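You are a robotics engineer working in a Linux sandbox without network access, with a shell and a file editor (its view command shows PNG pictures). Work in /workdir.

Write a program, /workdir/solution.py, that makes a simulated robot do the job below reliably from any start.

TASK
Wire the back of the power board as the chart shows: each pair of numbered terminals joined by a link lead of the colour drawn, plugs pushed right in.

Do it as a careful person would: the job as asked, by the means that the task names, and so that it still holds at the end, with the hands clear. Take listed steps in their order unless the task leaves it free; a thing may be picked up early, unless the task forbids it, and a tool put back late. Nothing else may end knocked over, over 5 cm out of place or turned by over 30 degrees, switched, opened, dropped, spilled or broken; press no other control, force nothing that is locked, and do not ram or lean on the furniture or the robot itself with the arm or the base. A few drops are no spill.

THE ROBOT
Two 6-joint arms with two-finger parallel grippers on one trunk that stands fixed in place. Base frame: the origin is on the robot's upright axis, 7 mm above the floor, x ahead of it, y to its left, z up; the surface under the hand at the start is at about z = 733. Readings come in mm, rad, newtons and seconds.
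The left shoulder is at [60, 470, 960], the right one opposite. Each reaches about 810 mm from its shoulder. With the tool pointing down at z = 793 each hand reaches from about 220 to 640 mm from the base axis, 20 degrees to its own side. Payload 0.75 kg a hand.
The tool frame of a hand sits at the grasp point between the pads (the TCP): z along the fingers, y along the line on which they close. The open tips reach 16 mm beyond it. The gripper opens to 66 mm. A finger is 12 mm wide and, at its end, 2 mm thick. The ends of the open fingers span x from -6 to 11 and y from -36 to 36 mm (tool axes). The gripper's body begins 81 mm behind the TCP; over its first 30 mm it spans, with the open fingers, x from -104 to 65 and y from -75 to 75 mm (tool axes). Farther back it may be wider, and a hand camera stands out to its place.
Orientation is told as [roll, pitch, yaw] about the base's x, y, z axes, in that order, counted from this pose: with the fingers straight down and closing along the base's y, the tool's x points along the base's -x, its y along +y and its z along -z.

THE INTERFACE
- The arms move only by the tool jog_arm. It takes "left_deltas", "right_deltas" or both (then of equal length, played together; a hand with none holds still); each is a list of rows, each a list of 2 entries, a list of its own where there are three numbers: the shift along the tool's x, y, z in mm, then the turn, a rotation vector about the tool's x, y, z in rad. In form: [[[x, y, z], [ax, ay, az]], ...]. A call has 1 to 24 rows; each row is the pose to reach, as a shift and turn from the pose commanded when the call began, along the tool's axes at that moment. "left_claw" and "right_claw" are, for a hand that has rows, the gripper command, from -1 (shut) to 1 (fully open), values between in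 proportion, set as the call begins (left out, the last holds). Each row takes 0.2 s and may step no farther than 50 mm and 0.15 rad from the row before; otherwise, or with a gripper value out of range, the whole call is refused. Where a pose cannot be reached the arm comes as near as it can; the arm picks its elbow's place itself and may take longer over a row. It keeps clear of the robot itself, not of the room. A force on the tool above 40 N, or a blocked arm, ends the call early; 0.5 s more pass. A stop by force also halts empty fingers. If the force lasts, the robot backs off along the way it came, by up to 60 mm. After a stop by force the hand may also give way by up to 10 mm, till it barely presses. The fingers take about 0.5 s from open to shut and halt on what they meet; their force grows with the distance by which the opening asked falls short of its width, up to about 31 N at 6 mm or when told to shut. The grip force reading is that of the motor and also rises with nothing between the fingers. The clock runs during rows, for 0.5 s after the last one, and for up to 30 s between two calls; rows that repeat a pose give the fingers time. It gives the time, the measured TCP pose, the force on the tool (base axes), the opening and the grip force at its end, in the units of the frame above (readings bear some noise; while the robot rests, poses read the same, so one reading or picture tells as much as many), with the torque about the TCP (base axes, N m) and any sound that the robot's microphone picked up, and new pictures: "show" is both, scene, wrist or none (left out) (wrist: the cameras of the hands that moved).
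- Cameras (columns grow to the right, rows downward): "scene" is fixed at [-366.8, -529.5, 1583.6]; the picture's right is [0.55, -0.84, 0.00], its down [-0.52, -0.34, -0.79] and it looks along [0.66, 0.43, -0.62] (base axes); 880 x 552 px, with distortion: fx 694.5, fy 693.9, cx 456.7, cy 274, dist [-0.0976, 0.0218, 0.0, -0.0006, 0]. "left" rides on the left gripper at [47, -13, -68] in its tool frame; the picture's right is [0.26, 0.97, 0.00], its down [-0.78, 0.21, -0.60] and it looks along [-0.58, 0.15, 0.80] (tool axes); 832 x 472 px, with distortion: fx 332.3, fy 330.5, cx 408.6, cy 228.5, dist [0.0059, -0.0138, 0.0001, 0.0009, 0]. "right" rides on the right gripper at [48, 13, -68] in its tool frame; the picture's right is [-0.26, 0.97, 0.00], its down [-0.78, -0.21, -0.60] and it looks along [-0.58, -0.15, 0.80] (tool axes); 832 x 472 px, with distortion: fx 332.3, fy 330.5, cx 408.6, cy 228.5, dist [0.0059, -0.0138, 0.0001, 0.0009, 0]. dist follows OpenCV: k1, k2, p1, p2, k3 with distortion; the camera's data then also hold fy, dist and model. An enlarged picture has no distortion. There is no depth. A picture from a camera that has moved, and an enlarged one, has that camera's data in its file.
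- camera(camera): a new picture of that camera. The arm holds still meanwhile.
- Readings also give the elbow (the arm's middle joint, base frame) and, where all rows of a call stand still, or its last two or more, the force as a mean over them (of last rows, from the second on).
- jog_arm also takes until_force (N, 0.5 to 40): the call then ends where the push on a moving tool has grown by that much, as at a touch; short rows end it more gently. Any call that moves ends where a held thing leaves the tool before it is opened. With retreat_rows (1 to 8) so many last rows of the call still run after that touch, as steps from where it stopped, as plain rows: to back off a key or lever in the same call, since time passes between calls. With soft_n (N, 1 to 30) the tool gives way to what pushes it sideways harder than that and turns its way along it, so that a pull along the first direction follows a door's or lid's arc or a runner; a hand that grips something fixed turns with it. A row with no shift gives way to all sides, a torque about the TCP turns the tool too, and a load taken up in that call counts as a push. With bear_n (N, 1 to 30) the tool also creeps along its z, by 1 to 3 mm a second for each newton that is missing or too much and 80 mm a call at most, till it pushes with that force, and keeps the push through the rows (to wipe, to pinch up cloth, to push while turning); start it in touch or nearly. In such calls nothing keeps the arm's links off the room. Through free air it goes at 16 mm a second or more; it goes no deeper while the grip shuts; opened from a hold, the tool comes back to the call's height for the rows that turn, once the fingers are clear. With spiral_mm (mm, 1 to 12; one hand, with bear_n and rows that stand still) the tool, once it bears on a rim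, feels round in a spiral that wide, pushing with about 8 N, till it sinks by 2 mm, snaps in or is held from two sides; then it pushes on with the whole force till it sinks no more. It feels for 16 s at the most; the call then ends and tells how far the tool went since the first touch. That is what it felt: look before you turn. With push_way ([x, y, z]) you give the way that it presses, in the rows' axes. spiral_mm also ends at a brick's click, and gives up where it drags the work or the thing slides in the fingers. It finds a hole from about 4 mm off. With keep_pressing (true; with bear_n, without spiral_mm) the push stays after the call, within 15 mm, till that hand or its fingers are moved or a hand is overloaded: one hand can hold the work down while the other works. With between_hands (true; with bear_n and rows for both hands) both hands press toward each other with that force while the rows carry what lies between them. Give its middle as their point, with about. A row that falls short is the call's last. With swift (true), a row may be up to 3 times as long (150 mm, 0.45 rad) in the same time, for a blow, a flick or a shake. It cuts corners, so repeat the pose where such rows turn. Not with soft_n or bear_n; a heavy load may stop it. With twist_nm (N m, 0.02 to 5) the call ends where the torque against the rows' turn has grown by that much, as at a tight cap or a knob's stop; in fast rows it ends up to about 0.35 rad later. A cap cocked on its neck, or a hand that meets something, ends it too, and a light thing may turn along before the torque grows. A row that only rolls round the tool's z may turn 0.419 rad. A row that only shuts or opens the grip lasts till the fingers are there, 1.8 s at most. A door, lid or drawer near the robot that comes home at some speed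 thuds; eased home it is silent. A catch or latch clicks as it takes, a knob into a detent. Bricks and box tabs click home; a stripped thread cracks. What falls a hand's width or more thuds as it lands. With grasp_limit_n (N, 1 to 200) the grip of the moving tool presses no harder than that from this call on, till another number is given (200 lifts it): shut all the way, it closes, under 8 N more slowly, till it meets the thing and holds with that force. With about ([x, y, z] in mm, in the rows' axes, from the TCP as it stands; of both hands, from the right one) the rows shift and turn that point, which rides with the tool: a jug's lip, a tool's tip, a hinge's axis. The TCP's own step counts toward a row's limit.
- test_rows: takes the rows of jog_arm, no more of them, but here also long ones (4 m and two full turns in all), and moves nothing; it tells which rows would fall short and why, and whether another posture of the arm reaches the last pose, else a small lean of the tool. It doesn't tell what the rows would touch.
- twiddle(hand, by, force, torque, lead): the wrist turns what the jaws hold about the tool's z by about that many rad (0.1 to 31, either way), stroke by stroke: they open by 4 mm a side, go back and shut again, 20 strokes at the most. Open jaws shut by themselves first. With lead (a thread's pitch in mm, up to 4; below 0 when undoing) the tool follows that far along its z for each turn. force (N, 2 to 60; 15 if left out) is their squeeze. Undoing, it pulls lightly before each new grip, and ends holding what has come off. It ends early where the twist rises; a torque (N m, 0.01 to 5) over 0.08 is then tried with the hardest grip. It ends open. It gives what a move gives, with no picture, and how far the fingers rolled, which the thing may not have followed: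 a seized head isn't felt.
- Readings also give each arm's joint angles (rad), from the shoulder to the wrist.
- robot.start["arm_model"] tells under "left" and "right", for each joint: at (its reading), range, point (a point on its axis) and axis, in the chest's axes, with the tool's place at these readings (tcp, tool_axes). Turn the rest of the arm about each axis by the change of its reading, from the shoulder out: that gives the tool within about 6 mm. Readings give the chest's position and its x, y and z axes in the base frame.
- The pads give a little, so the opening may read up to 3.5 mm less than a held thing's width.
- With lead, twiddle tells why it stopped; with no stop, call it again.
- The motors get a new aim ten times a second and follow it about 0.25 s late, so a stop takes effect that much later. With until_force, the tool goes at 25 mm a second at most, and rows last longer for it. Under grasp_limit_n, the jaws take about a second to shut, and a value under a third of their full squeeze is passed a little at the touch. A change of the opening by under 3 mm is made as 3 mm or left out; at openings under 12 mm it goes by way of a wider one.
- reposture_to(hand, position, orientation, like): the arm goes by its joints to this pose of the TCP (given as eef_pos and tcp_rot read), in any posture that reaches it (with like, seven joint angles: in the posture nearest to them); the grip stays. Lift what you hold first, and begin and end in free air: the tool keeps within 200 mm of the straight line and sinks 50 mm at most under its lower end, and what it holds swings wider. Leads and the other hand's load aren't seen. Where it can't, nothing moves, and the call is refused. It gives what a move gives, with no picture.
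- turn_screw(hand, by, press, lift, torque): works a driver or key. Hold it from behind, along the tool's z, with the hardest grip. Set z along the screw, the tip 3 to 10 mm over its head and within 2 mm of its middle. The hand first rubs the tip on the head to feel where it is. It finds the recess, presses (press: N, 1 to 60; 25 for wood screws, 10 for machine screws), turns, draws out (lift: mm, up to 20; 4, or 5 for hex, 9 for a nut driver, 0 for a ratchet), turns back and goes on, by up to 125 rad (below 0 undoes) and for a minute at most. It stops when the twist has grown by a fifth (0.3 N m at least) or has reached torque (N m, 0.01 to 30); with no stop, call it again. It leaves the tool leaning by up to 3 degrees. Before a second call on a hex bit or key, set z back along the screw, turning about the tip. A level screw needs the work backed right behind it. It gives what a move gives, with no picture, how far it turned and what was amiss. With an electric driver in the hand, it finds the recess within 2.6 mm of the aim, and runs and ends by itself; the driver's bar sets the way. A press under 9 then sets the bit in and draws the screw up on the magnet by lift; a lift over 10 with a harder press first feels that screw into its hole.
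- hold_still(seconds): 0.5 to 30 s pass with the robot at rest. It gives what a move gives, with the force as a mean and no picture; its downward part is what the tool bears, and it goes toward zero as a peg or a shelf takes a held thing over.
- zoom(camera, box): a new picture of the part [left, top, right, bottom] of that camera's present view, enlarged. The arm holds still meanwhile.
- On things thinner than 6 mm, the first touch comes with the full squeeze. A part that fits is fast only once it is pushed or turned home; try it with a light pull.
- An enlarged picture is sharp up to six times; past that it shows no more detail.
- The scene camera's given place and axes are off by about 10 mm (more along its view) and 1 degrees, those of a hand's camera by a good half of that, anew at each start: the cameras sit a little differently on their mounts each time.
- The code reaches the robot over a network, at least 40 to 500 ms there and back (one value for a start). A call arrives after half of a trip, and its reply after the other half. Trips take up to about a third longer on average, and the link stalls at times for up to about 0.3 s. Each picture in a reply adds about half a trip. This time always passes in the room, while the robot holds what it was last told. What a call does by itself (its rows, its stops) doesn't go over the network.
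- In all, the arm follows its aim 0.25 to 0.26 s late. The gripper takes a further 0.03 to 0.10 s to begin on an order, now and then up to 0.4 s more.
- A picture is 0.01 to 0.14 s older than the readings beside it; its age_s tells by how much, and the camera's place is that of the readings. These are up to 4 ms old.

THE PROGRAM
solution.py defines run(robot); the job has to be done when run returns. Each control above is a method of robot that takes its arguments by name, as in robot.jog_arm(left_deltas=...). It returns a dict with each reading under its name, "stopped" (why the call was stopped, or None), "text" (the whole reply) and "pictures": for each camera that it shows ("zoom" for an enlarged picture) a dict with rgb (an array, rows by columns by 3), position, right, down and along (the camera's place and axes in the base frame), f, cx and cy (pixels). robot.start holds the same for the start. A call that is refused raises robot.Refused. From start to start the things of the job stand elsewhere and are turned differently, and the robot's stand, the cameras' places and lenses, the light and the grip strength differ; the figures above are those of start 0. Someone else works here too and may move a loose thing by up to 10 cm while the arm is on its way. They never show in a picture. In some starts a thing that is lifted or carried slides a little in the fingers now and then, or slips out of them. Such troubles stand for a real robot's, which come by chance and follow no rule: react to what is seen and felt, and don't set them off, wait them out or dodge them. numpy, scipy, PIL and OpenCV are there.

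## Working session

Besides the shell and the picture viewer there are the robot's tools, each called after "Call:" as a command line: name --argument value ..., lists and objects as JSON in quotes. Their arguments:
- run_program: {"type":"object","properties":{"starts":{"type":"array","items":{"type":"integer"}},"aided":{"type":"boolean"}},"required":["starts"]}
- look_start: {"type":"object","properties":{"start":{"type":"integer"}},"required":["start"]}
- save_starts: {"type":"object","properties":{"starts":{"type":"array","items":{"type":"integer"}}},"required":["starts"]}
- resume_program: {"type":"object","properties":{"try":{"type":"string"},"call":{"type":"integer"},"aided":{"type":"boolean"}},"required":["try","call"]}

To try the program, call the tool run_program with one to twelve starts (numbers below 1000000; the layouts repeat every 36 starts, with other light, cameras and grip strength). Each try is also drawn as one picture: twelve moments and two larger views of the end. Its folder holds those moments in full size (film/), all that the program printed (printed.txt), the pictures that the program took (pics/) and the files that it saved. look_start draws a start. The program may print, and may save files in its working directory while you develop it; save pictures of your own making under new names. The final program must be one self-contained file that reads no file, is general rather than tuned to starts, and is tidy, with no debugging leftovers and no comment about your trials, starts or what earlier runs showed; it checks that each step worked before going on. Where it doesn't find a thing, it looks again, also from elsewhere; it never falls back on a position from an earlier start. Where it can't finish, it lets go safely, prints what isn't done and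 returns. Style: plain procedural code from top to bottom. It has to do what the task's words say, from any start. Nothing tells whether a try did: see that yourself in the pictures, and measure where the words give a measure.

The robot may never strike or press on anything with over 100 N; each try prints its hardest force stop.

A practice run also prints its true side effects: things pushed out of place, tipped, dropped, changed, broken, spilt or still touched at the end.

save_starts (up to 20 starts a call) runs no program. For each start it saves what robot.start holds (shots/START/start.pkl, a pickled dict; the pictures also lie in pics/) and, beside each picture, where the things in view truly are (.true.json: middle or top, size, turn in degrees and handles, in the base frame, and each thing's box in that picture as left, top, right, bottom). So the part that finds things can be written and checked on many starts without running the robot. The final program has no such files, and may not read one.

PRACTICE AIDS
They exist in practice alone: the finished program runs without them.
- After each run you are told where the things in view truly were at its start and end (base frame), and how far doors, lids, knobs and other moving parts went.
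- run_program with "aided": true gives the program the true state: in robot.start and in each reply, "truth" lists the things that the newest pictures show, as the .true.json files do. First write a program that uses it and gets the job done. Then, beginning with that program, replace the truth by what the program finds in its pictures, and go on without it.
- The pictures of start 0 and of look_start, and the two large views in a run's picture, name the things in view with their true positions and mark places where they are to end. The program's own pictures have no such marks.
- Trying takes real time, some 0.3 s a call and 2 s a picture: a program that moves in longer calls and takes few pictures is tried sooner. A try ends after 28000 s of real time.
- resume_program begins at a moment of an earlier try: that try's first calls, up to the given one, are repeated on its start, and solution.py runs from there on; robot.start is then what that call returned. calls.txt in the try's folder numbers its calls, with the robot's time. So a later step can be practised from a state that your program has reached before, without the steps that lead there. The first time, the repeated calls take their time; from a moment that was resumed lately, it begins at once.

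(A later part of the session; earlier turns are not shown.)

View /workdir/tmp/m.png

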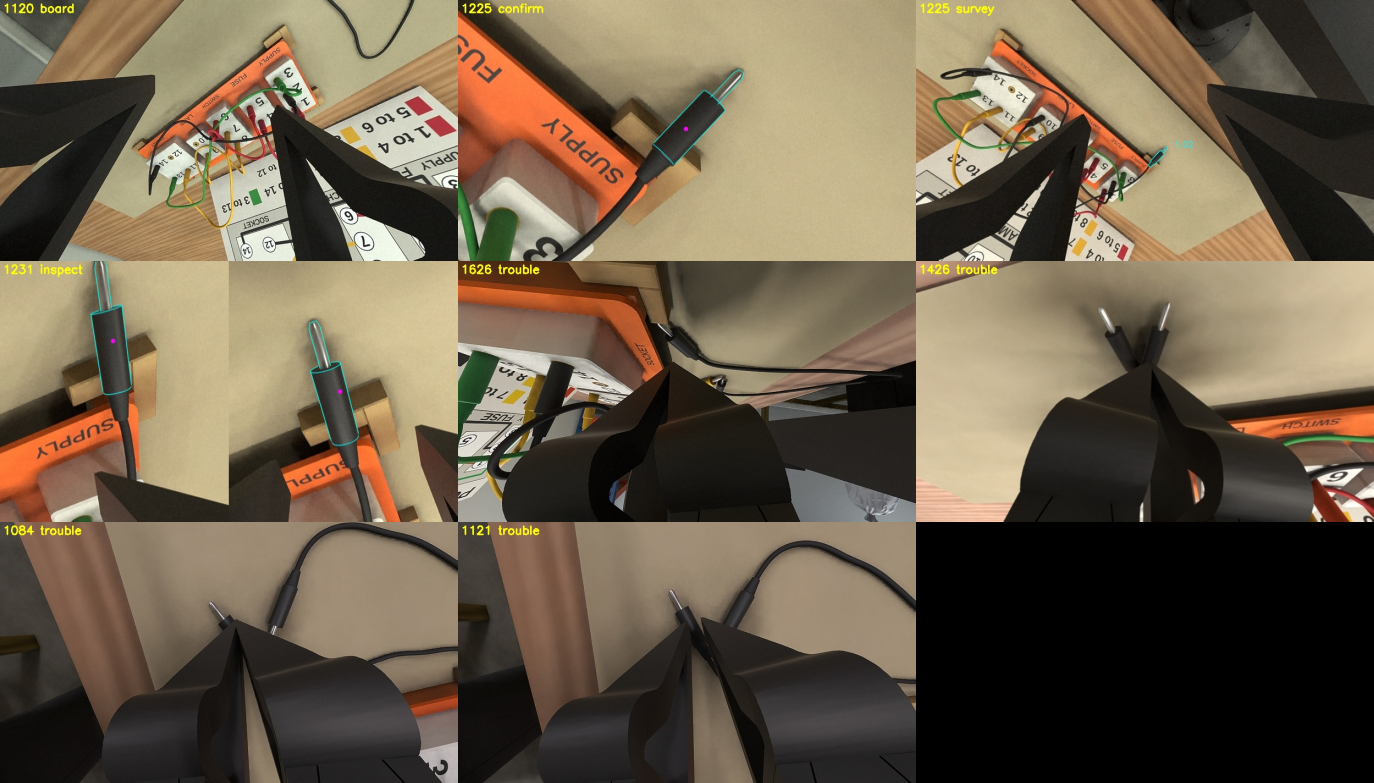

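```bash
cd /workdir; wc -l src/*; cat src/a_head.py; cat src/j_job.py
```

```text
   57 src/a_head.py
   88 src/b_kin.py
  172 src/c_motion.py
  284 src/d_board.py
  320 src/e_plugs.py
   78 src/f_room.py
  194 src/g_pick.py
  352 src/h_fit.py
  182 src/j_job.py
 1727 total
"""Wire the power board with seven link leads.

The board's sockets serve as a calibration target for both arms and hand cameras.  Each plug is
picked up from above, swivelled in the fingers until it points out of them, and pushed into its
socket.  Lengths are in mm and angles in rad.
"""
import itertools
from types import SimpleNamespace

import cv2
import numpy as np
from scipy.optimize import least_squares
from scipy.spatial.transform import Rotation

HANDS = ("left", "right")
SIDE = {"left": 1, "right": -1}
OTHER = {"left": "right", "right": "left"}
UP = np.array([0.0, 0.0, 1.0])

# The chart's links, the far and short ones first.
LINKS = (("red", 1, 4), ("yellow", 8, 9), ("yellow", 7, 11), ("red", 5, 6), ("green", 3, 13), ("black", 2, 14),
         ("black", 10, 12))
COLOURS = ("red", "yellow", "black", "green")

# Terminals 1 to 14 on the board: x away from the robot, y to its left, at nominal size.
SOCKETS = np.array([(28, 131), (0, 131), (-28, 131), (16, 78), (-16, 78), (-28, 22), (0, 22), (28, 22),
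                    (16, -34), (-16, -34), (22, -92), (-22, -92), (22, -130), (-22, -130)], float)

TABLE, MAT = -52.0, -40.0  # levels under the terminals
TABLE_EDGE = -230.0
# The mat, four corner stops, the plate and five blocks: least and most x, least and most y, and the top.
BOXES = ((-160, 95, -440, 400, MAT), (-73, -39, 143, 177, -30), (-73, -39, -164, -130, -30), (39, 73, 143, 177, -30),
         (39, 73, -164, -130, -30), (-63, 63, -153, 167, -23), (-42, 42, -140, -60, 0), (-31, 31, -45, -5, 0),
         (-42, 42, 11, 51, 0), (-31, 31, 67, 107, 0), (-42, 42, 119, 159, 0))
STOPS = {"left": (-68, 141.5, -36.2), "right": (-68, -128.5, -36.2)}  # where a pin bears on a front corner stop
PIN, BODY, TAIL, RADIUS = 14.0, 26.0, 10.0, 5.0  # a plug at nominal size
SURE = 0.38  # the score over which a plug in a picture is beyond doubt

UPPER_ARM, FOREARM, HAND = np.array([60.0, 0.0, 300.0]), 300.0, 199.7
SPAN = 596.0  # from the shoulder to the wrist, at the most
TOOL_AXES = np.array([[0.0, 0.0, 1.0], [0.0, 1.0, 0.0], [-1.0, 0.0, 0.0]])
JOINT_LOW = np.array([-3.0, -1.7, 0.55, -2.9, 0.25, -2.9])
JOINT_HIGH = np.array([3.0, 1.17, 3.0, 2.9, 2.1, 2.9])
FINGERTIP = np.array([3.4, 0.0, 16.0])  # between the ends of the fingers, in the tool's frame
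GRIP = np.array([3.4, 0.0, 11.2])  # where the fingers hold a plug
STIFFNESS = np.array([68.0, 260.0, 250.0, 70.0, 150.0, 30.0])  # N m per rad
DEAD_BAND = np.array([2.8, 1.4, 7.3, 2.3, 3.2, 3.2]) / 1000
LOADED_BAND = np.array([0, 26.5, 0, 0, 0, 0]) / 1e6  # more dead band for each mm of the hand's lever
SAG = np.array([0, 42.5, 24.3, 106, 37.3, 0]) / 1e6  # for each mm of that lever

W = SimpleNamespace()  # what is known of the robot and the work in this run


class Trouble(Exception):
    """A step did not work out."""


# ---------------------------------------------------------------- the job

def nearest_hand(point):
    return min(HANDS, key=lambda hand: distance(hand, point))


def search_spots():
    """Places to look at, beside the board first."""
    places = ((-110, 280), (0, 510), (-120, 80), (0, 80), (30, 290), (-110, 540), (130, 450), (30, 650))
    return [from_board([x, side * y, MAT]) for x, y in places for side in (1, -1)]


def take_stock():
    """Note where the leads' plugs lie beside the board, by colour and side."""
    for hand in reversed(HANDS):
        for spot in search_spots()[HANDS.index(hand):4:2]:
            view = survey(hand, spot)
            for colour in COLOURS:
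                if (colour, hand) not in W.stock:
                    plugs = [plug for plug in loose_plugs(view, colour, 2, lambda place: 0.45) if plug.score > 0.3]
                    if plugs:
                        W.stock[colour, hand] = np.array([middle(plug) for plug in plugs])


def choose_lead(colour, *numbers):
    """The lead for a link, with the order of its two sockets and the hand for each."""
    long = colour in ("black", "green")
    far = {hand: max(distance(hand, socket_at(n)) for n in numbers) for hand in HANDS}
    from_stop = {hand: min(np.linalg.norm(SOCKETS[n - 1] - STOPS[hand][:2]) for n in numbers) for hand in HANDS}
    hand = min((h for h in HANDS if long or from_stop[h] < 190),
               key=lambda h: max(far[h], 640) + 40 * ((colour, h) not in W.stock) + 0.1 * from_stop[h])
    ends = [(n, nearest_hand(socket_at(n)) if long and distance(hand, socket_at(n)) > 660 else hand)
            for n in sorted(numbers, key=lambda n: np.linalg.norm(SOCKETS[n - 1] - STOPS[hand][:2]))]
    if long and (colour, ends[0][1]) not in W.stock:
        ends.reverse()
    side = ends[0][1] if (colour, ends[0][1]) in W.stock else OTHER[ends[0][1]]
    place = np.mean(W.stock.pop((colour, side), [lane_spot(hand, 0)]), 0)
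    return SimpleNamespace(colour=colour, long=long, ends=ends, place=place)


def search(lead):
    """The handiest loose plug of a lead: near where it was last, else wherever it may have got to."""
    others = [place for (colour, _), places in W.stock.items() if colour == lead.colour for place in places]
    tether = 430 if lead.long else 260

    def beyond(place):
        return np.linalg.norm(place - socket_at(lead.anchor)) - tether if lead.anchor else 0

    def doubt(place):
        away = np.linalg.norm(place - lead.place)
        foreign = beyond(place) > 0 or any(np.linalg.norm(place - other) < min(away, 150) for other in others)
        return foreign + min(away / 1000, 0.2)

    spots = sorted((spot for spot in search_spots() if beyond(spot) < 70), key=lambda s: np.linalg.norm(s - lead.place))
    best = None
    for count, spot in enumerate([lead.place] + spots):
        view = survey(lead.hand if distance(lead.hand, spot) < 620 else nearest_hand(spot), spot)
        for plug in loose_plugs(view, lead.colour, 1 if lead.anchor and len(lead.tried) < 2 else 2, doubt):
            failures = sum(np.linalg.norm((plug.base - place)[:2]) < 8 for place in lead.tried)
            for hand in HANDS:
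                if distance(hand, plug.base) < 760:
                    cost = (plan_grasp(hand, plug).cost + 3 * failures + 4 * (hand != lead.hand)
                            + 3 * max(0.5 - plug.score, 0) + 12 * (plug.score < SURE))
                    best = (cost, plug, hand) if best is None or cost < best[0] else best
        if best and best[0] < (12 if lead.anchor else 8.5) + 3 * count:
            break
    if best is None:
        raise Trouble("no loose %s plug was found" % lead.colour)
    return best[1:]


def stage(hand, lead, number):
    """Lay the held plug in front of the board for the hand that is to fit it."""
    side = SIDE[lead.hand]
    spot = lane_spot(lead.hand, SOCKETS[(lead.anchor or number) - 1, 1] if hand == lead.hand else -300 * side)
    while hand != lead.hand and side * spot[1] < 0:
        spot = lane_spot(lead.hand, to_board(spot)[1] + 10 * side)
    if not lead.anchor and not lead.long:
        trail_down(hand, spot + 110 * SIDE[hand] * heading(W.board[3] + np.pi / 2), spot)
    lead.place = spot
    put_down(hand, spot)


def fit_plug(lead, number):
    """One try at getting a plug of a lead into a socket."""
    plug, hand = search(lead)
    lead.place = middle(plug) if plug.score > SURE else lead.place
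    lead.tried.append(plug.base)
    if not pick(hand, plug) or hand != lead.hand:
        stage(hand, lead, number)
        return
    trailing = not lead.anchor and not lead.long
    if trailing:
        lead.place = lane_spot(hand, (STOPS[hand][1] + SOCKETS[number - 1, 1]) / 2 - 50 * SIDE[hand])
        trail_down(hand, lead.place, from_board(STOPS[hand]))
    held = point_out(hand, lead.colour, number)
    seat(hand, number, *insert(hand, held, number, 18 if trailing else 50))


def let_go(y):
    """After a mishap, put down what is still held near a y on the board and get clear; tells where, if anywhere."""
    spot, hand = None, max(HANDS, key=lambda hand: np.linalg.norm(pose(hand)[0] - parking(hand)))
    try:
        relax(hand)
        if 1.2 < opening(hand) < 12 and not W.engaged and rise(hand, level(60)):
            spot = lane_spot(hand, y)
            put_down(hand, spot)
    except Trouble as trouble:
        print("While putting a plug down:", trouble)
    try:
        withdraw(hand)
    except Trouble as trouble:
        print("While getting clear:", trouble)
    return spot


def check_place(hand):
    """Make sure that the board still lies between its corner stops."""
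    for y in (0, 60 * SIDE[hand]):
        view = survey(hand, from_board([-70, y, 0]))
        rings = find_rings(view, W.board[:3] - [120, 240, 0], (960, 480), 0.5)
        in_place = np.sum(np.linalg.norm(rings[:, None] - from_board(SOCKETS), axis=2) < 5)
        if len(W.fitted) > 11 or len(rings) < 3 or 4 * in_place >= len(rings):
            return
    raise Trouble("the board has left its place")


def wire(lead):
    """Fit those of a lead's plugs that are not right in yet."""
    for number, lead.hand in lead.ends:
        lead.anchor, lead.tried = next((n for n, _ in lead.ends if n != number and n in W.fitted), None), []
        revisits = 0
        for _ in range(10):
            if number in W.home | W.proud or (number in W.pressed and revisits > 1):
                break
            try:
                if number in W.fitted:
                    revisits += number in W.pressed
                    revisit(lead.hand, number)
                else:
                    fit_plug(lead, number)
            except Trouble as trouble:
                print("Socket %d: %s" % (number, trouble))
                spot = let_go(SOCKETS[(lead.anchor or number) - 1, 1])
                lead.place, W.mishaps = lead.place if spot is None else spot, W.mishaps + 1
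                if W.mishaps > 24:
                    raise Trouble("too much went wrong")
                check_place(lead.hand)
        if number not in W.fitted:
            return


def check_board():
    """Look over the board for sockets that have lost their plugs."""
    for hand in HANDS:
        survey(hand, from_board([-45, 70 * SIDE[hand], 0]))
        view = look_at(hand, from_board([0, 70 * SIDE[hand], 0]), 100)
        for number in W.fitted:
            if is_bare(view, number):
                print("Socket %d is empty again" % number)
                W.home.discard(number)


def run(robot):
    begin(robot)
    try:
        calibrate()
        take_stock()
        leads = []
        for link in LINKS:
            leads.append(choose_lead(*link))
            wire(leads[-1])
        check_board()
        W.proud.clear()
        for lead in leads:
            wire(lead)
        for hand in HANDS:
            take_turn(hand)
    except Trouble as trouble:
        print("Stopped:", trouble)
    undone = ["%d to %d (%s)" % (a, b, colour) for colour, a, b in LINKS if {a, b} - W.home]
    print("Not done: " + ", ".join(undone) if undone else "All seven links are plugged in.")
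```

```bash
cd /workdir; cat src/g_pick.py
```

```text
# ---------------------------------------------------------------- finding and picking up plugs

def look_at(hand, point, reach):
    """An enlarged picture of what lies within reach of a point."""
    own = SimpleNamespace(K=W.lens[hand])
    own.C, own.R = camera_pose(hand, *pose(hand))
    half = np.clip(own.K[0, 0] * reach / ((point - own.C) @ own.R[:, 2]), 40, 200)
    size = half * np.array(W.frame) / W.frame[1]
    centre = np.clip(project(own, point), size, W.frame - size)
    return look(hand, np.r_[centre - size, centre + size])


def survey(hand, spot):
    """A picture from above a spot."""
    spot = np.r_[spot[:2], min(ground(spot), level(MAT)) + RADIUS]
    camera = camera_pose(hand, np.zeros(3), np.eye(3))[0]
    take_turn(hand)
    travel(hand, *reach_out(hand, spot, camera + 270 * unit(FINGERTIP - camera), -0.25), level(90), width=66)
    view = look(hand)
    view.spot = spot
    return view


def is_fitted(plug):
    """Whether a sighting is of a plug that already stands in a socket."""
    sight = unit(middle(plug) - plug.view.C)
    return any(np.linalg.norm(np.cross(socket_at(n) + BODY / 2 * UP - plug.view.C, sight)) < 9
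               for n, colour in W.fitted.items() if colour == plug.colour)


def check_loose(plug):
    """Pulling at a plug that stands in a socket would lift the board."""
    offsets = np.linalg.norm((from_board(SOCKETS) - plug.base)[:, :2], axis=1)
    if offsets.min() < 6 and plug.axis[2] < -0.9:
        W.fitted.setdefault(int(offsets.argmin()) + 1, plug.colour)
        raise Trouble("a plug that seemed loose stands in a socket")


def recognise(views, guess):
    """The loose plug that enlarged pictures show near a guess, or None."""
    guesses = [other for other in find_plugs(views[-1], guess.colour, middle(guess), 45) if not is_fitted(other)]
    guesses.sort(key=lambda other: np.linalg.norm(middle(other) - middle(guess)) / 40 - other.score)
    best = None
    for other in guesses[:1] + [guess] + guesses[1:2]:
        plug = resting_plug(views, other)
        if plug.score > (best.score if best else 0.22) and not is_fitted(plug):
            best = plug
        if best and best.score > SURE:
            break
    return best


def loose_plugs(view, colour, count, doubt):
    """Plugs in a survey picture, confirmed in enlarged ones till so many are sure; `doubt` rates their places."""
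    def promise(guess):
        x, y, _ = to_board(middle(guess))
        shadowed = colour == "black" and abs(x) < 75 and abs(y - 7) < 175
        return guess.score - 0.2 * shadowed - (x < TABLE_EDGE) - doubt(middle(guess))

    guesses = [guess for guess in find_plugs(view, colour, view.spot, 250)
               if promise(guess) > 0.2 and ground(guess.base) < level(1) and not is_fitted(guess)]
    plugs = []
    for guess in sorted(guesses, key=promise, reverse=True)[:7]:
        plug = recognise([look_at(view.hand, middle(guess), 42)], guess)
        if plug and doubt(middle(plug)) < 1 and all(off_plug(other, middle(plug)) > 6 for other in plugs):
            plugs.append(plug)
        if sum(plug.score > SURE for plug in plugs) == count:
            break
    return plugs


def clutter(plug):
    """Points, a millimetre apart, of the cords and other plugs that lie near a plug."""
    view, corner = plug.view, middle(plug) - [45, 45, 0]
    covered = np.zeros((90, 90), bool)
    for colour in COLOURS:
        top = np.nan_to_num(top_view(view, corner, covered.shape, 1.0, tint(view, colour)))
        covered |= (cv2.morphologyEx(top, cv2.MORPH_TOPHAT, disc(31)) > 0.3) & (top > 0.55)
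    points = corner + np.argwhere(covered.T[..., None])
    own = plug.base + W.board[4] * np.linspace(-BODY - TAIL, 0, 25)[:, None] * plug.axis
    own = on_level(view, project(view, own), corner[2])
    return points[np.linalg.norm(points[:, None] - own, axis=2).min(1) > RADIUS + 1]


def plan_grasp(hand, plug):
    """The best way to take a plug: by the rear of its body, from above, with the pin toward the camera."""
    yaw, dip = np.arctan2(-plug.axis[1], -plug.axis[0]), np.arcsin(-plug.axis[2])
    floor = max(min(middle(plug)[2], level(MAT + 2)) - 1, middle(plug)[2] - 7, ground(middle(plug)) + 1)
    fixed, loose = obstacles(middle(plug), floor), clutter(plug)
    ways = sorted((abs(tilt) + 2 * abs(skew) + 3 * abs(roll) + 3 * (flip or tilt - dip > 0.2), flip, skew, tilt, roll)
                  for flip in (0, 1) for skew in (0, -0.3, 0.3, -0.6, 0.6) for roll in (0, -0.17, 0.17)
                  for tilt in (0, -0.15, 0.08, 0.16, -0.3, 0.3, -0.45, 0.45, 0.6, 0.75))
    best = SimpleNamespace(cost=20.0)
    for effort, flip, skew, tilt, roll in ways:
        R = attitude(yaw + np.pi * flip + skew, tilt, roll)
        for along, dislike in ((-17, 0), (-13, 0.3), (-20, 0.4), (-9, 1.5), (-4, 3.2), (8, 3.5)):
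            point = plug.base + W.board[4] * along * plug.axis
            if effort + dislike >= best.cost or not reaches(hand, point - R @ GRIP, R):
                continue
            for room, offset, risk in ((20, 0, 0), (18, 2, 0.3), (18, -2, 0.3), (14, 0, 0.5)):
                p, width = point - R @ (GRIP + [0, offset, 0]), room + 18 * abs(R[:, 1] @ plug.axis)
                x, y, _ = ((loose - p) @ R).T
                caught = np.sum((x > -5) & (x < 11) & (np.abs(y) < width / 2 + 3))
                cost = effort + dislike + risk + min(caught / 12, 6) + max(2 - clearance(fixed, p, R, width), 0) * 3
                if cost < best.cost:
                    best = SimpleNamespace(cost=cost, p=p, R=R, width=width,
                                           fit_to_use=not flip and tilt - dip <= 0.2 and along < -5)
    return best


def inspect(hand, plug, grasp):
    """A plug's pose from two pictures taken close by, the second from above the grasp."""
    p, R = lifted(hand, grasp.p - 55 * grasp.R[:, 2], grasp.R, level(20))
    fixed = obstacles(p, level(-10))
    aside = max((lifted(hand, p + 42 * side * R[:, 1], R, p[2] + 20)[0] for side in (1, -1)),
                key=lambda at: clearance(fixed, at, R, 40) + 300 * min(joint_margin(hand, inverse(hand, at, R)), 0.05))
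    travel(hand, aside, R, level(80), width=grasp.width + 14)
    first = look_at(hand, middle(plug), 42)
    move(hand, p, R)
    plug = recognise([first, look_at(hand, middle(plug), 42)], plug)
    if plug is None:
        raise Trouble("a plug was not where it had been seen")
    return plug


def pick(hand, plug):
    """Take hold of a plug; tells whether it is held so that it can be swivelled."""
    take_turn(hand)
    grasp = plan_grasp(hand, plug)
    for _ in range(3):
        if grasp.cost >= 20:
            raise Trouble("a %s plug lies where it cannot be taken" % plug.colour)
        plug = inspect(hand, plug, grasp)
        check_loose(plug)
        before, grasp = grasp, plan_grasp(hand, plug)
        if grasp.cost < 20 and np.linalg.norm(grasp.p - before.p) < 25 and np.sum(grasp.R * before.R) > 2.75:
            break
    else:
        raise Trouble("a plug's place stayed unclear")
    move(hand, grasp.p - 16 * grasp.R[:, 2], grasp.R, step=15, width=grasp.width, grasp_limit_n=200)
    settle(hand, grasp.p - 15 * grasp.R[:, 2], grasp.R, 1.4, 2)
    lying = (grasp.p + grasp.R @ FINGERTIP)[2] < ground(middle(plug)) + 2.5
    for depth in (-1, 1, 3, 5) if lying else (-1, 1):
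        move(hand, grasp.p - depth * UP, grasp.R, step=4, push=0 * UP)
        if (pose(hand)[0] - grasp.p)[2] + depth > 2.2 or pressing(hand) > 9:
            break
    relax(hand)
    grip(hand, 0)
    check_hold(hand)
    move(hand, *lifted(hand, *pose(hand), grasp.p[2] + 45), step=12)
    check_hold(hand)
    return grasp.fit_to_use and 7.2 < opening(hand) / W.board[4] < 9.6


def check_hold(hand):
    if opening(hand) < 1.2:
        raise Trouble("the %s hand lost its plug" % hand)


def see_held(hand, colour):
    check_hold(hand)
    p, R = pose(hand)
    return held_plug(look_at(hand, p + R @ (GRIP + [12, 0, 10]), 28), colour)


def lane_spot(hand, y, x=-125.0):
    """The place on the mat in front of the board, nearest to a y on the board, that a hand reaches from above."""
    while distance(hand, from_board([x, y, MAT])) > 570 and y * SIDE[hand] < 300:
        y += 10 * SIDE[hand]
    return from_board([x, y, MAT + RADIUS])


def trail_down(hand, spot, toward):
    """Lift a whole short lead and lower it so that its other plug comes to lie at a spot."""
    way, hanging = unit((toward - spot) * [1, 1, 0]), GRIP - [45, 0, 0]
    p, R = reach_out(hand, spot - 25 * way + 280 * W.board[4] * UP, hanging)
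    travel(hand, p, R, p[2])
    check_hold(hand)
    for ahead, height in ((-25, 240), (10, 205), (30, 150)):
        move(hand, *reach_out(hand, spot + ahead * way + height * W.board[4] * UP, hanging), step=10)
        check_hold(hand)


def put_down(hand, spot):
    """Lay the held plug on the mat, holding it so loosely that it can turn when its pin touches."""
    p, R = reach_out(hand, spot + 4 * UP, GRIP)
    travel(hand, p + 42 * UP + 20 * R[:, 0] * [1, 1, 0], R, crossing_level(hand, p, 70))
    check_hold(hand)
    grip(hand, 0, 7)
    move(hand, p, R, step=6, push=0 * UP)
    grip(hand, 24)
    move(hand, *lifted(hand, *pose(hand), level(20)), step=15)
```

```bash
cd /workdir; cat src/h_fit.py
```

```text
# ---------------------------------------------------------------- fitting plugs

def upright_pose(hand, number, axis, tip):
    """The roomiest attitude that holds a plug upright over a socket, and its merit; under 0 it will not do."""
    hole, best = socket_at(number), (-9.0, None)
    fixed, lean = obstacles(hole, level(5)), from_rotvec(unit(np.cross(axis, UP)) * np.arccos(axis[2]))
    for skew in np.arange(-1.5, 1.51, 0.1):
        R = attitude(bearing(hand, hole) + skew) @ lean
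        margin = min(joint_margin(hand, inverse(hand, hole + z * UP - R @ tip, R)) for z in (-14, 20))
        if margin > 0 and axis[2] > np.cos(1.0):
            room = clearance(fixed, hole - 10 * UP - R @ tip, R, 15)
            merit = (min(room, 9) + 1) / 10 + 3 * min(margin, 0.15) - 0.1 * abs(skew)
            best = max(best, (merit, R), key=lambda entry: entry[0])
    return best


def best_angle(hand, number):
    """The angle between plug and fingers that suits a socket best, allowing for a swivel that is a little off."""
    angles = np.arange(0.26, 0.9, 0.07)
    axes = np.stack([np.sin(angles), 0 * angles, np.cos(angles)], 1)
    merits = np.array([upright_pose(hand, number, axis, GRIP + 30 * axis)[0] for axis in axes]) - angles
    return angles[1 + np.min([merits[:-2], merits[1:-1], merits[2:]], 0).argmax()]


def swivel(hand, held, angle):
    """Turn a loosely held plug in the fingers by walking the hand round its pin, which bears on a corner stop."""
    side, pivot = SIDE[hand], from_board(np.add(STOPS[hand], [(0.5, 3, -2)[W.misses[hand] % 3], 0, 0]))
    length, fixed = np.linalg.norm(held.tip - GRIP) - 1.5, obstacles(pivot, level(MAT + 1))
    plans = []
    for skew in (0.17, 0.0, 0.3):
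        for roll in (0.3, 0.2, 0.1):
            frame = rot_z(W.board[3] - side * (np.pi / 2 + skew)) @ rot_x(side * roll)
            poses = []
            for tilt, inside in np.linspace([0.68, held.angle], [np.clip(angle, 0.5, 0.68), angle], 12):
                R = frame @ attitude(0, tilt)
                poses.append((pivot - R @ (GRIP + length * np.array([np.sin(inside), 0, np.cos(inside)])), R))
            margin = min(joint_margin(hand, inverse(hand, *poses[k])) for k in (0, 6, 11))
            room = min(clearance(fixed, *poses[k], 9) for k in (0, 6, 11))
            plans.append((min(room, 6) + 100 * min(margin, 0.05), frame, poses))
    _, frame, poses = max(plans, key=lambda plan: plan[0])
    R = poses[0][1]
    start = pivot - R @ (held.tip - 1.5 * held.axis) + 5 * frame[:, 0]
    travel(hand, start + 20 * frame[:, 2] - 20 * heading(W.board[3]), R, crossing_level(hand, start, 35))
    check_hold(hand)
    move(hand, start + 8 * frame[:, 2], R, step=8)
    settle(hand, start, R, 1.2, 3)
    grip(hand, 0, 7)
    follow(hand, [inverse(hand, p - frame[:, 0], R) for p, R in poses[:1] + poses + poses[-1:]], push=0 * UP)
    grip(hand, 0)
    shift(hand, 3 * frame[:, 0], step=3, push=0 * UP)
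    shift(hand, 45 * frame[:, 2] - 15 * heading(W.board[3]))


def point_out(hand, colour, number):
    """Swivel the held plug until it points out of the fingers as a socket needs it."""
    held, angle, beyond = see_held(hand, colour), best_angle(hand, number), 0.1
    for _ in range(4):
        if held.score < 0.12 or held.angle > 1.9 or abs(held.axis[1]) > 0.25 or (held.base - GRIP) @ held.axis < 5:
            raise Trouble("a plug sits askew in the fingers")
        if held.angle < angle + 0.2:
            return held
        swivel(hand, held, angle - beyond)
        before, held = held.angle, see_held(hand, colour)
        if held.angle > min(before - 0.1, angle + 0.55):
            W.misses[hand] += 1
        else:
            beyond += 0.7 * (held.angle - angle)
    return held


def hold_over(hand, held, number, height):
    """Bring the held plug upright over a socket, at a height on the way; gives it as seen there, and the attitude."""
    axis = held.axis
    for allowed in (0.05, 0.06, 0.1):
        merit, R = upright_pose(hand, number, axis, held.tip)
        if merit < 0:
            raise Trouble("a plug sits awkwardly in the fingers")
        p = socket_at(number) - R @ held.tip
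        if to_board(pose(hand)[0])[0] < -70:
            travel(hand, from_board([-80, SOCKETS[number - 1, 1], height]) - R @ held.tip, R, level(40))
        if np.linalg.norm(pose(hand)[0] - p) > 35 or np.sum(pose(hand)[1] * R) < 2.9:
            travel(hand, p + min(height, 40) * UP, R, p[2] + height)
        move(hand, p + 12 * UP, R, step=8)
        seen = see_held(hand, held.colour)
        held = seen if seen.score > min(held.score, 0.3) else held
        held.view = seen.view
        if held.axis @ axis > np.cos(allowed):
            return held, R
        axis = unit(held.axis + axis) if held.axis @ axis > np.cos(0.1) else held.axis
    raise Trouble("a plug would not stay upright")


def steer(hand, tip, R, place, **options):
    """Move the held plug's tip toward a place; tells where it has got to."""
    move(hand, place - R @ tip, R, **options)
    check_hold(hand)
    p, axes = pose(hand)
    return p + axes @ tip


def touch_down(hand, tip, R, spot):
    """Set the pin on a block, which tells how far from the camera its tip really is."""
    steer(hand, tip, R, spot + 10 * UP, step=5)
    steer(hand, tip, R, spot + 5 * UP, step=5)
    for depth in (2, 4.5, 7):
        touch = (steer(hand, tip, R, spot - depth * UP, step=2, push=0 * UP) - spot)[2]
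        if touch + depth > 2.2 or pressing(hand) > 9:
            break
    sight = unit(tip - camera_pose(hand, np.zeros(3), np.eye(3))[0])
    return tip - sight * np.clip(touch, -5, 3) / (R @ sight)[2]


def feel_in(hand, tip, R, ring):
    """Feel a pin into a socket and push it on as far as the grip allows; tells where the tip is, from the ring."""
    def go(to, **options):
        return steer(hand, tip, R, ring + to, **options) - ring

    offsets = np.mgrid[-4:4.1:0.25, -4:4.1:0.25, 0:1].reshape(3, -1).T
    chance = np.exp(-np.linalg.norm(offsets, axis=1) / 0.7)
    landed = pose(hand)[0] + pose(hand)[1] @ tip - ring
    for _ in range(7):
        aim = offsets[cv2.GaussianBlur(chance.reshape(33, 33), (0, 0), 3).argmax()]
        go(landed * [1, 1, 0] + 4 * UP, step=4, push=0 * UP)
        go(aim + 3 * UP, step=4)
        landed = go(aim - 3.5 * UP, step=2, push=-1.5 * UP)
        if landed[2] < -1.6:
            aim = landed * [1, 1, 0]
            for force in (4, 8, 12, 14, 16):
                landed = go(aim + (landed[2] - 2.5) * UP, step=2, push=-force * UP)
                if landed[2] < -8 or pressing(hand) > 20 or (force > 10 and landed[2] > -3.5):
                    break
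            if landed[2] < -3.5:
                break
        chance *= 1 - 0.9 * np.exp(-(np.linalg.norm((offsets - landed)[:, :2], axis=1) / 1.2) ** 4)
    relax(hand)
    return landed


def sweep(hand, tip, R, ring, way):
    """Push a cord off a socket with the held plug's pin: along a way, or against it if there is more room."""
    fixed, near = obstacles(ring, level(5)), np.cross(way, UP) * np.sign(np.cross(way, UP) @ R[:, 0])

    def free(at):
        return (np.linalg.norm((fixed - at)[:, :2], axis=1).min(initial=50) > RADIUS + 2
                and clearance(fixed, at - R @ tip, R, 9) > 1 and reaches(hand, at - R @ tip, R))

    lines = [[ring + 1.5 * UP + back * near + sign * far * way for far in range(-8, 29, 4)]
             for sign in (1, -1) for back in (8, -8)]
    lines = [list(itertools.takewhile(free, line)) for line in lines]
    line = lines[np.argmax([len(line) - rank for rank, line in enumerate(lines)])]
    if len(line) > 3:
        tip = touch_down(hand, tip, R, ring - 6.5 * way)
        steer(hand, tip, R, ring - 6.5 * way + 6 * UP, step=4, push=0 * UP)
        for at in (line[0] + 5 * UP, line[0], line[-1], line[-2] + 8 * UP):
            steer(hand, tip, R, at, step=3)


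def clear_socket(hand, held, number, height):
    """Hold a plug over a socket with no cord across it, if that can be had.

    Gives the plug as seen there, the hand's attitude, the socket's ring and a way from it that is free of cords.
    """
    for sign in (1, 1, -1, 0):
        held, R = hold_over(hand, held, number, height)
        ring = ring_near(held.view, number)
        ring = socket_at(number) if ring is None else ring
        cord = cord_across(held.view, ring)
        if cord is None or not sign:
            return held, R, ring, unit(R[:, 0] * [1, 1, 0]) if cord is None else -cord
        sweep(hand, held.tip, R, ring, sign * cord)


def insert(hand, held, number, height):
    """Get the held plug's pin well into a socket; tells where the socket was felt and how far the plug stands out."""
    for attempt in range(3):
        held, R, ring, beside = clear_socket(hand, held, number, height)
        tip = touch_down(hand, held.tip, R, ring + 6.5 * rot_z(2.1 * attempt) @ beside)
        W.engaged, W.fitted[number] = True, held.colour
        landed = feel_in(hand, tip, R, ring)
        if landed[2] < -4.5:
            # A plug that folds over in the fingers lets the hand sink too, but takes it aside.
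            seen = see_held(hand, held.colour) if np.linalg.norm(landed[:2]) > 2.5 else held
            if seen.score < 0.25 or seen.axis @ held.axis > np.cos(0.3):
                return ring + landed * [1, 1, 0], W.board[4] * PIN + landed[2]
            held = seen
        shift(hand, (12 - landed[2]) * UP, step=4)
        W.engaged = False
        del W.fitted[number]
    raise Trouble("the pin did not go in")


def push_home(hand, p, R, sway, floor):
    """Press straight down over a place, then rocking to all sides, with a force that is kept by its reading."""
    excess = 0.0
    for force, x, y in ((12, 0, 0), (22, 0, 0), (28, 0, 0), (30, 1, 0), (30, -1, 0), (30, 0, 1), (30, 0, -1), (32, 0, 0)):
        z = pose(hand)[0][2]
        if z < floor or opening(hand) < 2.5:
            break
        try:
            move(hand, np.r_[p[:2], z], R, step=1, push=np.array([sway * x, sway * y, excess - force]))
        except Trouble:
            return
        if z - pose(hand)[0][2] < 0.6 or pressing(hand) > force:
            excess = np.clip(excess + 0.6 * (pressing(hand) - force), -8, 15)
    relax(hand)


def press(hand, R, hole, gap, sway):
    """Take a plug that stands in its socket by the tail and push it home; tells how far it still stands out."""
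    scale, lean = W.board[4], -R[2, 0]
    edge = FINGERTIP + [3.5 * lean, 0, 0]
    p = hole + (scale * BODY + gap + 2 + (5.1 - 3.5 * lean) * lean) * UP - R @ edge
    back = unit(R[:, 0] * [1, 1, 0])
    for grope in (5 * back - 2 * UP, -10 * back, 5 * back - 4 * UP, 4 * back, 0):
        grip(hand, 15)
        move(hand, p, R, step=6)
        settle(hand, p, R, 1.0, 3)
        grip(hand, 0)
        if 3.2 < opening(hand) / scale < 7.4:
            break
        p = p + (5 * UP if opening(hand) > 5 else -4 * UP if opening(hand) > 1.2 else grope)
    else:
        raise Trouble("a plug's tail could not be taken")
    push_home(hand, p, R, sway, level(BODY - 5) - (R @ edge)[2])
    # The tail tapers, so the opening tells how far above the plug's body the fingertips hold it.
    tips = pose(hand)[0] + pose(hand)[1] @ edge
    gap = tips[2] - hole[2] - scale * BODY - 2.7 * (6.6 * scale - opening(hand)) - lean
    if not -3.5 < gap < scale * PIN or not 3.2 < opening(hand) / scale < 7.4:
        raise Trouble("the fingers slid off a plug's tail")
    return gap


def rake(hand, hole, way):
    """Draw both fingertips along the block past a plug, to push out a cord that is caught under it."""
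    fixed, was, plans = obstacles(hole, level(5)), pose(hand), []
    for lean, skew, flip in itertools.product(np.arange(0, 0.5, 0.06), (0, 0.3, -0.3), (0, np.pi)):
        R = (from_rotvec(lean * np.cross(heading(bearing(hand, hole)), UP))
             @ attitude(np.arctan2(way[1], way[0]) + skew + flip))
        width = 11.5 + 28 * abs(R[2, 1])
        p = hole + np.abs(R[2, :2]) @ [5.1, 6] * UP - R @ (FINGERTIP - [0, 14 * R[2, 1], 0])
        if straight_path(hand, was, (p + 30 * UP, R)) is None or not reaches(hand, p - 8 * way, R):
            continue
        for far in (15, 11, 7):
            room = min(clearance(fixed, p + at * way, R, width) for at in (-8, far / 2, far))
            if room > -2 and reaches(hand, p + far * way, R):
                merit = min(room, 1) - 8 * lean - 3 * abs(skew) + far / 8 + 0.4 * np.sum(R * was[1])
                plans.append((merit, p, R, width, far))
    if not plans:
        return
    _, p, R, width, far = max(plans, key=lambda plan: plan[0])
    grip(hand, width + 6)
    move(hand, p + 30 * UP, R, step=5)
    move(hand, p - 8 * way + 8 * UP, R, step=5)
    move(hand, p - 8 * way - UP, R, step=3, push=0 * UP)
    skim = p + np.clip((pose(hand)[0] - p)[2] + 1.1, 0.3, 2.8) * UP
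    move(hand, skim - 8 * way + UP, R, step=1, push=0 * UP, width=width)
    for at in range(-1, far + 1, 4):
        move(hand, skim + at * way, R, step=2, push=0 * UP)
        if np.linalg.norm(W.reading[hand + "_wrist_force"]) > 25:
            break
    move(hand, p + 30 * UP, R, step=4, push=0 * UP, width=width + 6)
    move(hand, *was, step=5)


def rise(hand, height):
    """Draw the fingers back and up step by step; False as soon as something holds the hand."""
    p, R = pose(hand)
    while p[2] < height:
        p = lifted(hand, p + 10 * unit(0.5 * UP - R[:, 2]), R, 0)[0]
        move(hand, p, R, step=5)
        if (p - pose(hand)[0])[2] > 5:
            return False
    return True


def back_out(hand, turn, far):
    """The pose that takes the backs of the fingers up to so far from where they are, without going higher."""
    p, R = pose(hand)
    tips, best = p + R @ FINGERTIP, (0, p, R)
    fixed = obstacles(tips, min(level(-1), tips[2]))
    room = min(clearance(fixed, p, R, 15), 1)
    for lean, back, aside, share in itertools.product((0, 0.15, 0.3, 0.45), (0, 12, 24, 36), (0, -0.3, 0.3), (1, 0.5, 0)):
        by = back * (R[:, 0] + aside * R[:, 1])
        by[2] = np.clip(by[2], min(level(10) - tips[2], 0), 0)
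        attitudes = [(t, rot_z(t * share * turn) @ R @ rot_y(-t * lean)) for t in (0.35, 0.7, 1)]
        poses = [(tips + t * by - A @ FINGERTIP, A) for t, A in attitudes]
        merit = min(back + 85 * lean, far) - 0.1 * back - 10 * lean - 5 * abs(aside) + 30 * share * abs(turn)
        if merit > best[0] and all(reaches(hand, *at) and clearance(fixed, *at, 15) >= room for at in poses):
            best = (merit, *poses[-1])
    return best[1:]


def withdraw(hand):
    """Open the fingers and leave the board.

    A standing loop of cord may have slipped over the shoulder on a finger's back, and would lift the board with it.
    So the hand first backs out from under it.
    """
    grip(hand, 15 if W.engaged else max(opening(hand), 18))
    engaged, W.engaged = W.engaged, False
    for turn, far in ((0, 36 * engaged), (0, 70), (0.5, 70), (-0.5, 70)):
        move(hand, *back_out(hand, turn, far), step=5, turn=0.07)
        low = pose(hand)
        if rise(hand, level(70)):
            return
        move(hand, *low, step=5)
    raise Trouble("the hand is caught in a cord")


def seat(hand, number, hole, gap):
    """Push a plug that stands in its socket right in, raking from under it a cord that keeps it out."""
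    R, raked = pose(hand)[1], []
    W.engaged = True
    for attempt in range(5):
        felt = press(hand, R, hole, gap, 6 if attempt else 3)
        W.pressed.add(number)
        gap = (gap + felt) / 2 if attempt and felt > gap - 1.5 else felt
        view = look_at(hand, hole + 6 * UP, 30)
        if gap < {True: 2.8, None: 1.5, False: 0.8 if attempt else -9}[looks_flush(view, W.fitted[number], hole)]:
            W.home.add(number)
            break
        way = cord_under(view, hole, raked)
        if attempt == 4 or (attempt > 1 and way is None):
            W.proud.add(number)
            break
        if way is not None and gap < 4.5:
            raked.append(way)
            rake(hand, hole, way)
    withdraw(hand)


def revisit(hand, number):
    """Look whether a plug stands in a socket after all, and if so seat it."""
    hole, angle = socket_at(number), best_angle(hand, number)
    axis = np.array([np.sin(angle), 0, np.cos(angle)])
    R = upright_pose(hand, number, axis, GRIP + 30 * axis)[1]
    take_turn(hand)
    travel(hand, *lifted(hand, hole - R @ (FINGERTIP + [0, 0, 20]), R, level(85)), level(100), width=30)
    for aside in (0, 18, -36):
        shift(hand, aside * R[:, 1] - abs(aside) / 3 * R[:, 2])
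        view = look_at(hand, hole + 15 * UP, 32)
        plug = standing_plug(view, W.fitted[number], number)
        if plug or is_bare(view, number):
            break
    if plug or (number in W.pressed and not is_bare(view, number)):
        move(hand, *lifted(hand, hole - R @ (FINGERTIP + [0, 0, 15]), R, level(72)), step=8)
        seat(hand, number, hole, max((plug.base - hole)[2], 0) + 1 if plug else 2)
    else:
        W.pressed.discard(number)
        del W.fitted[number]
```

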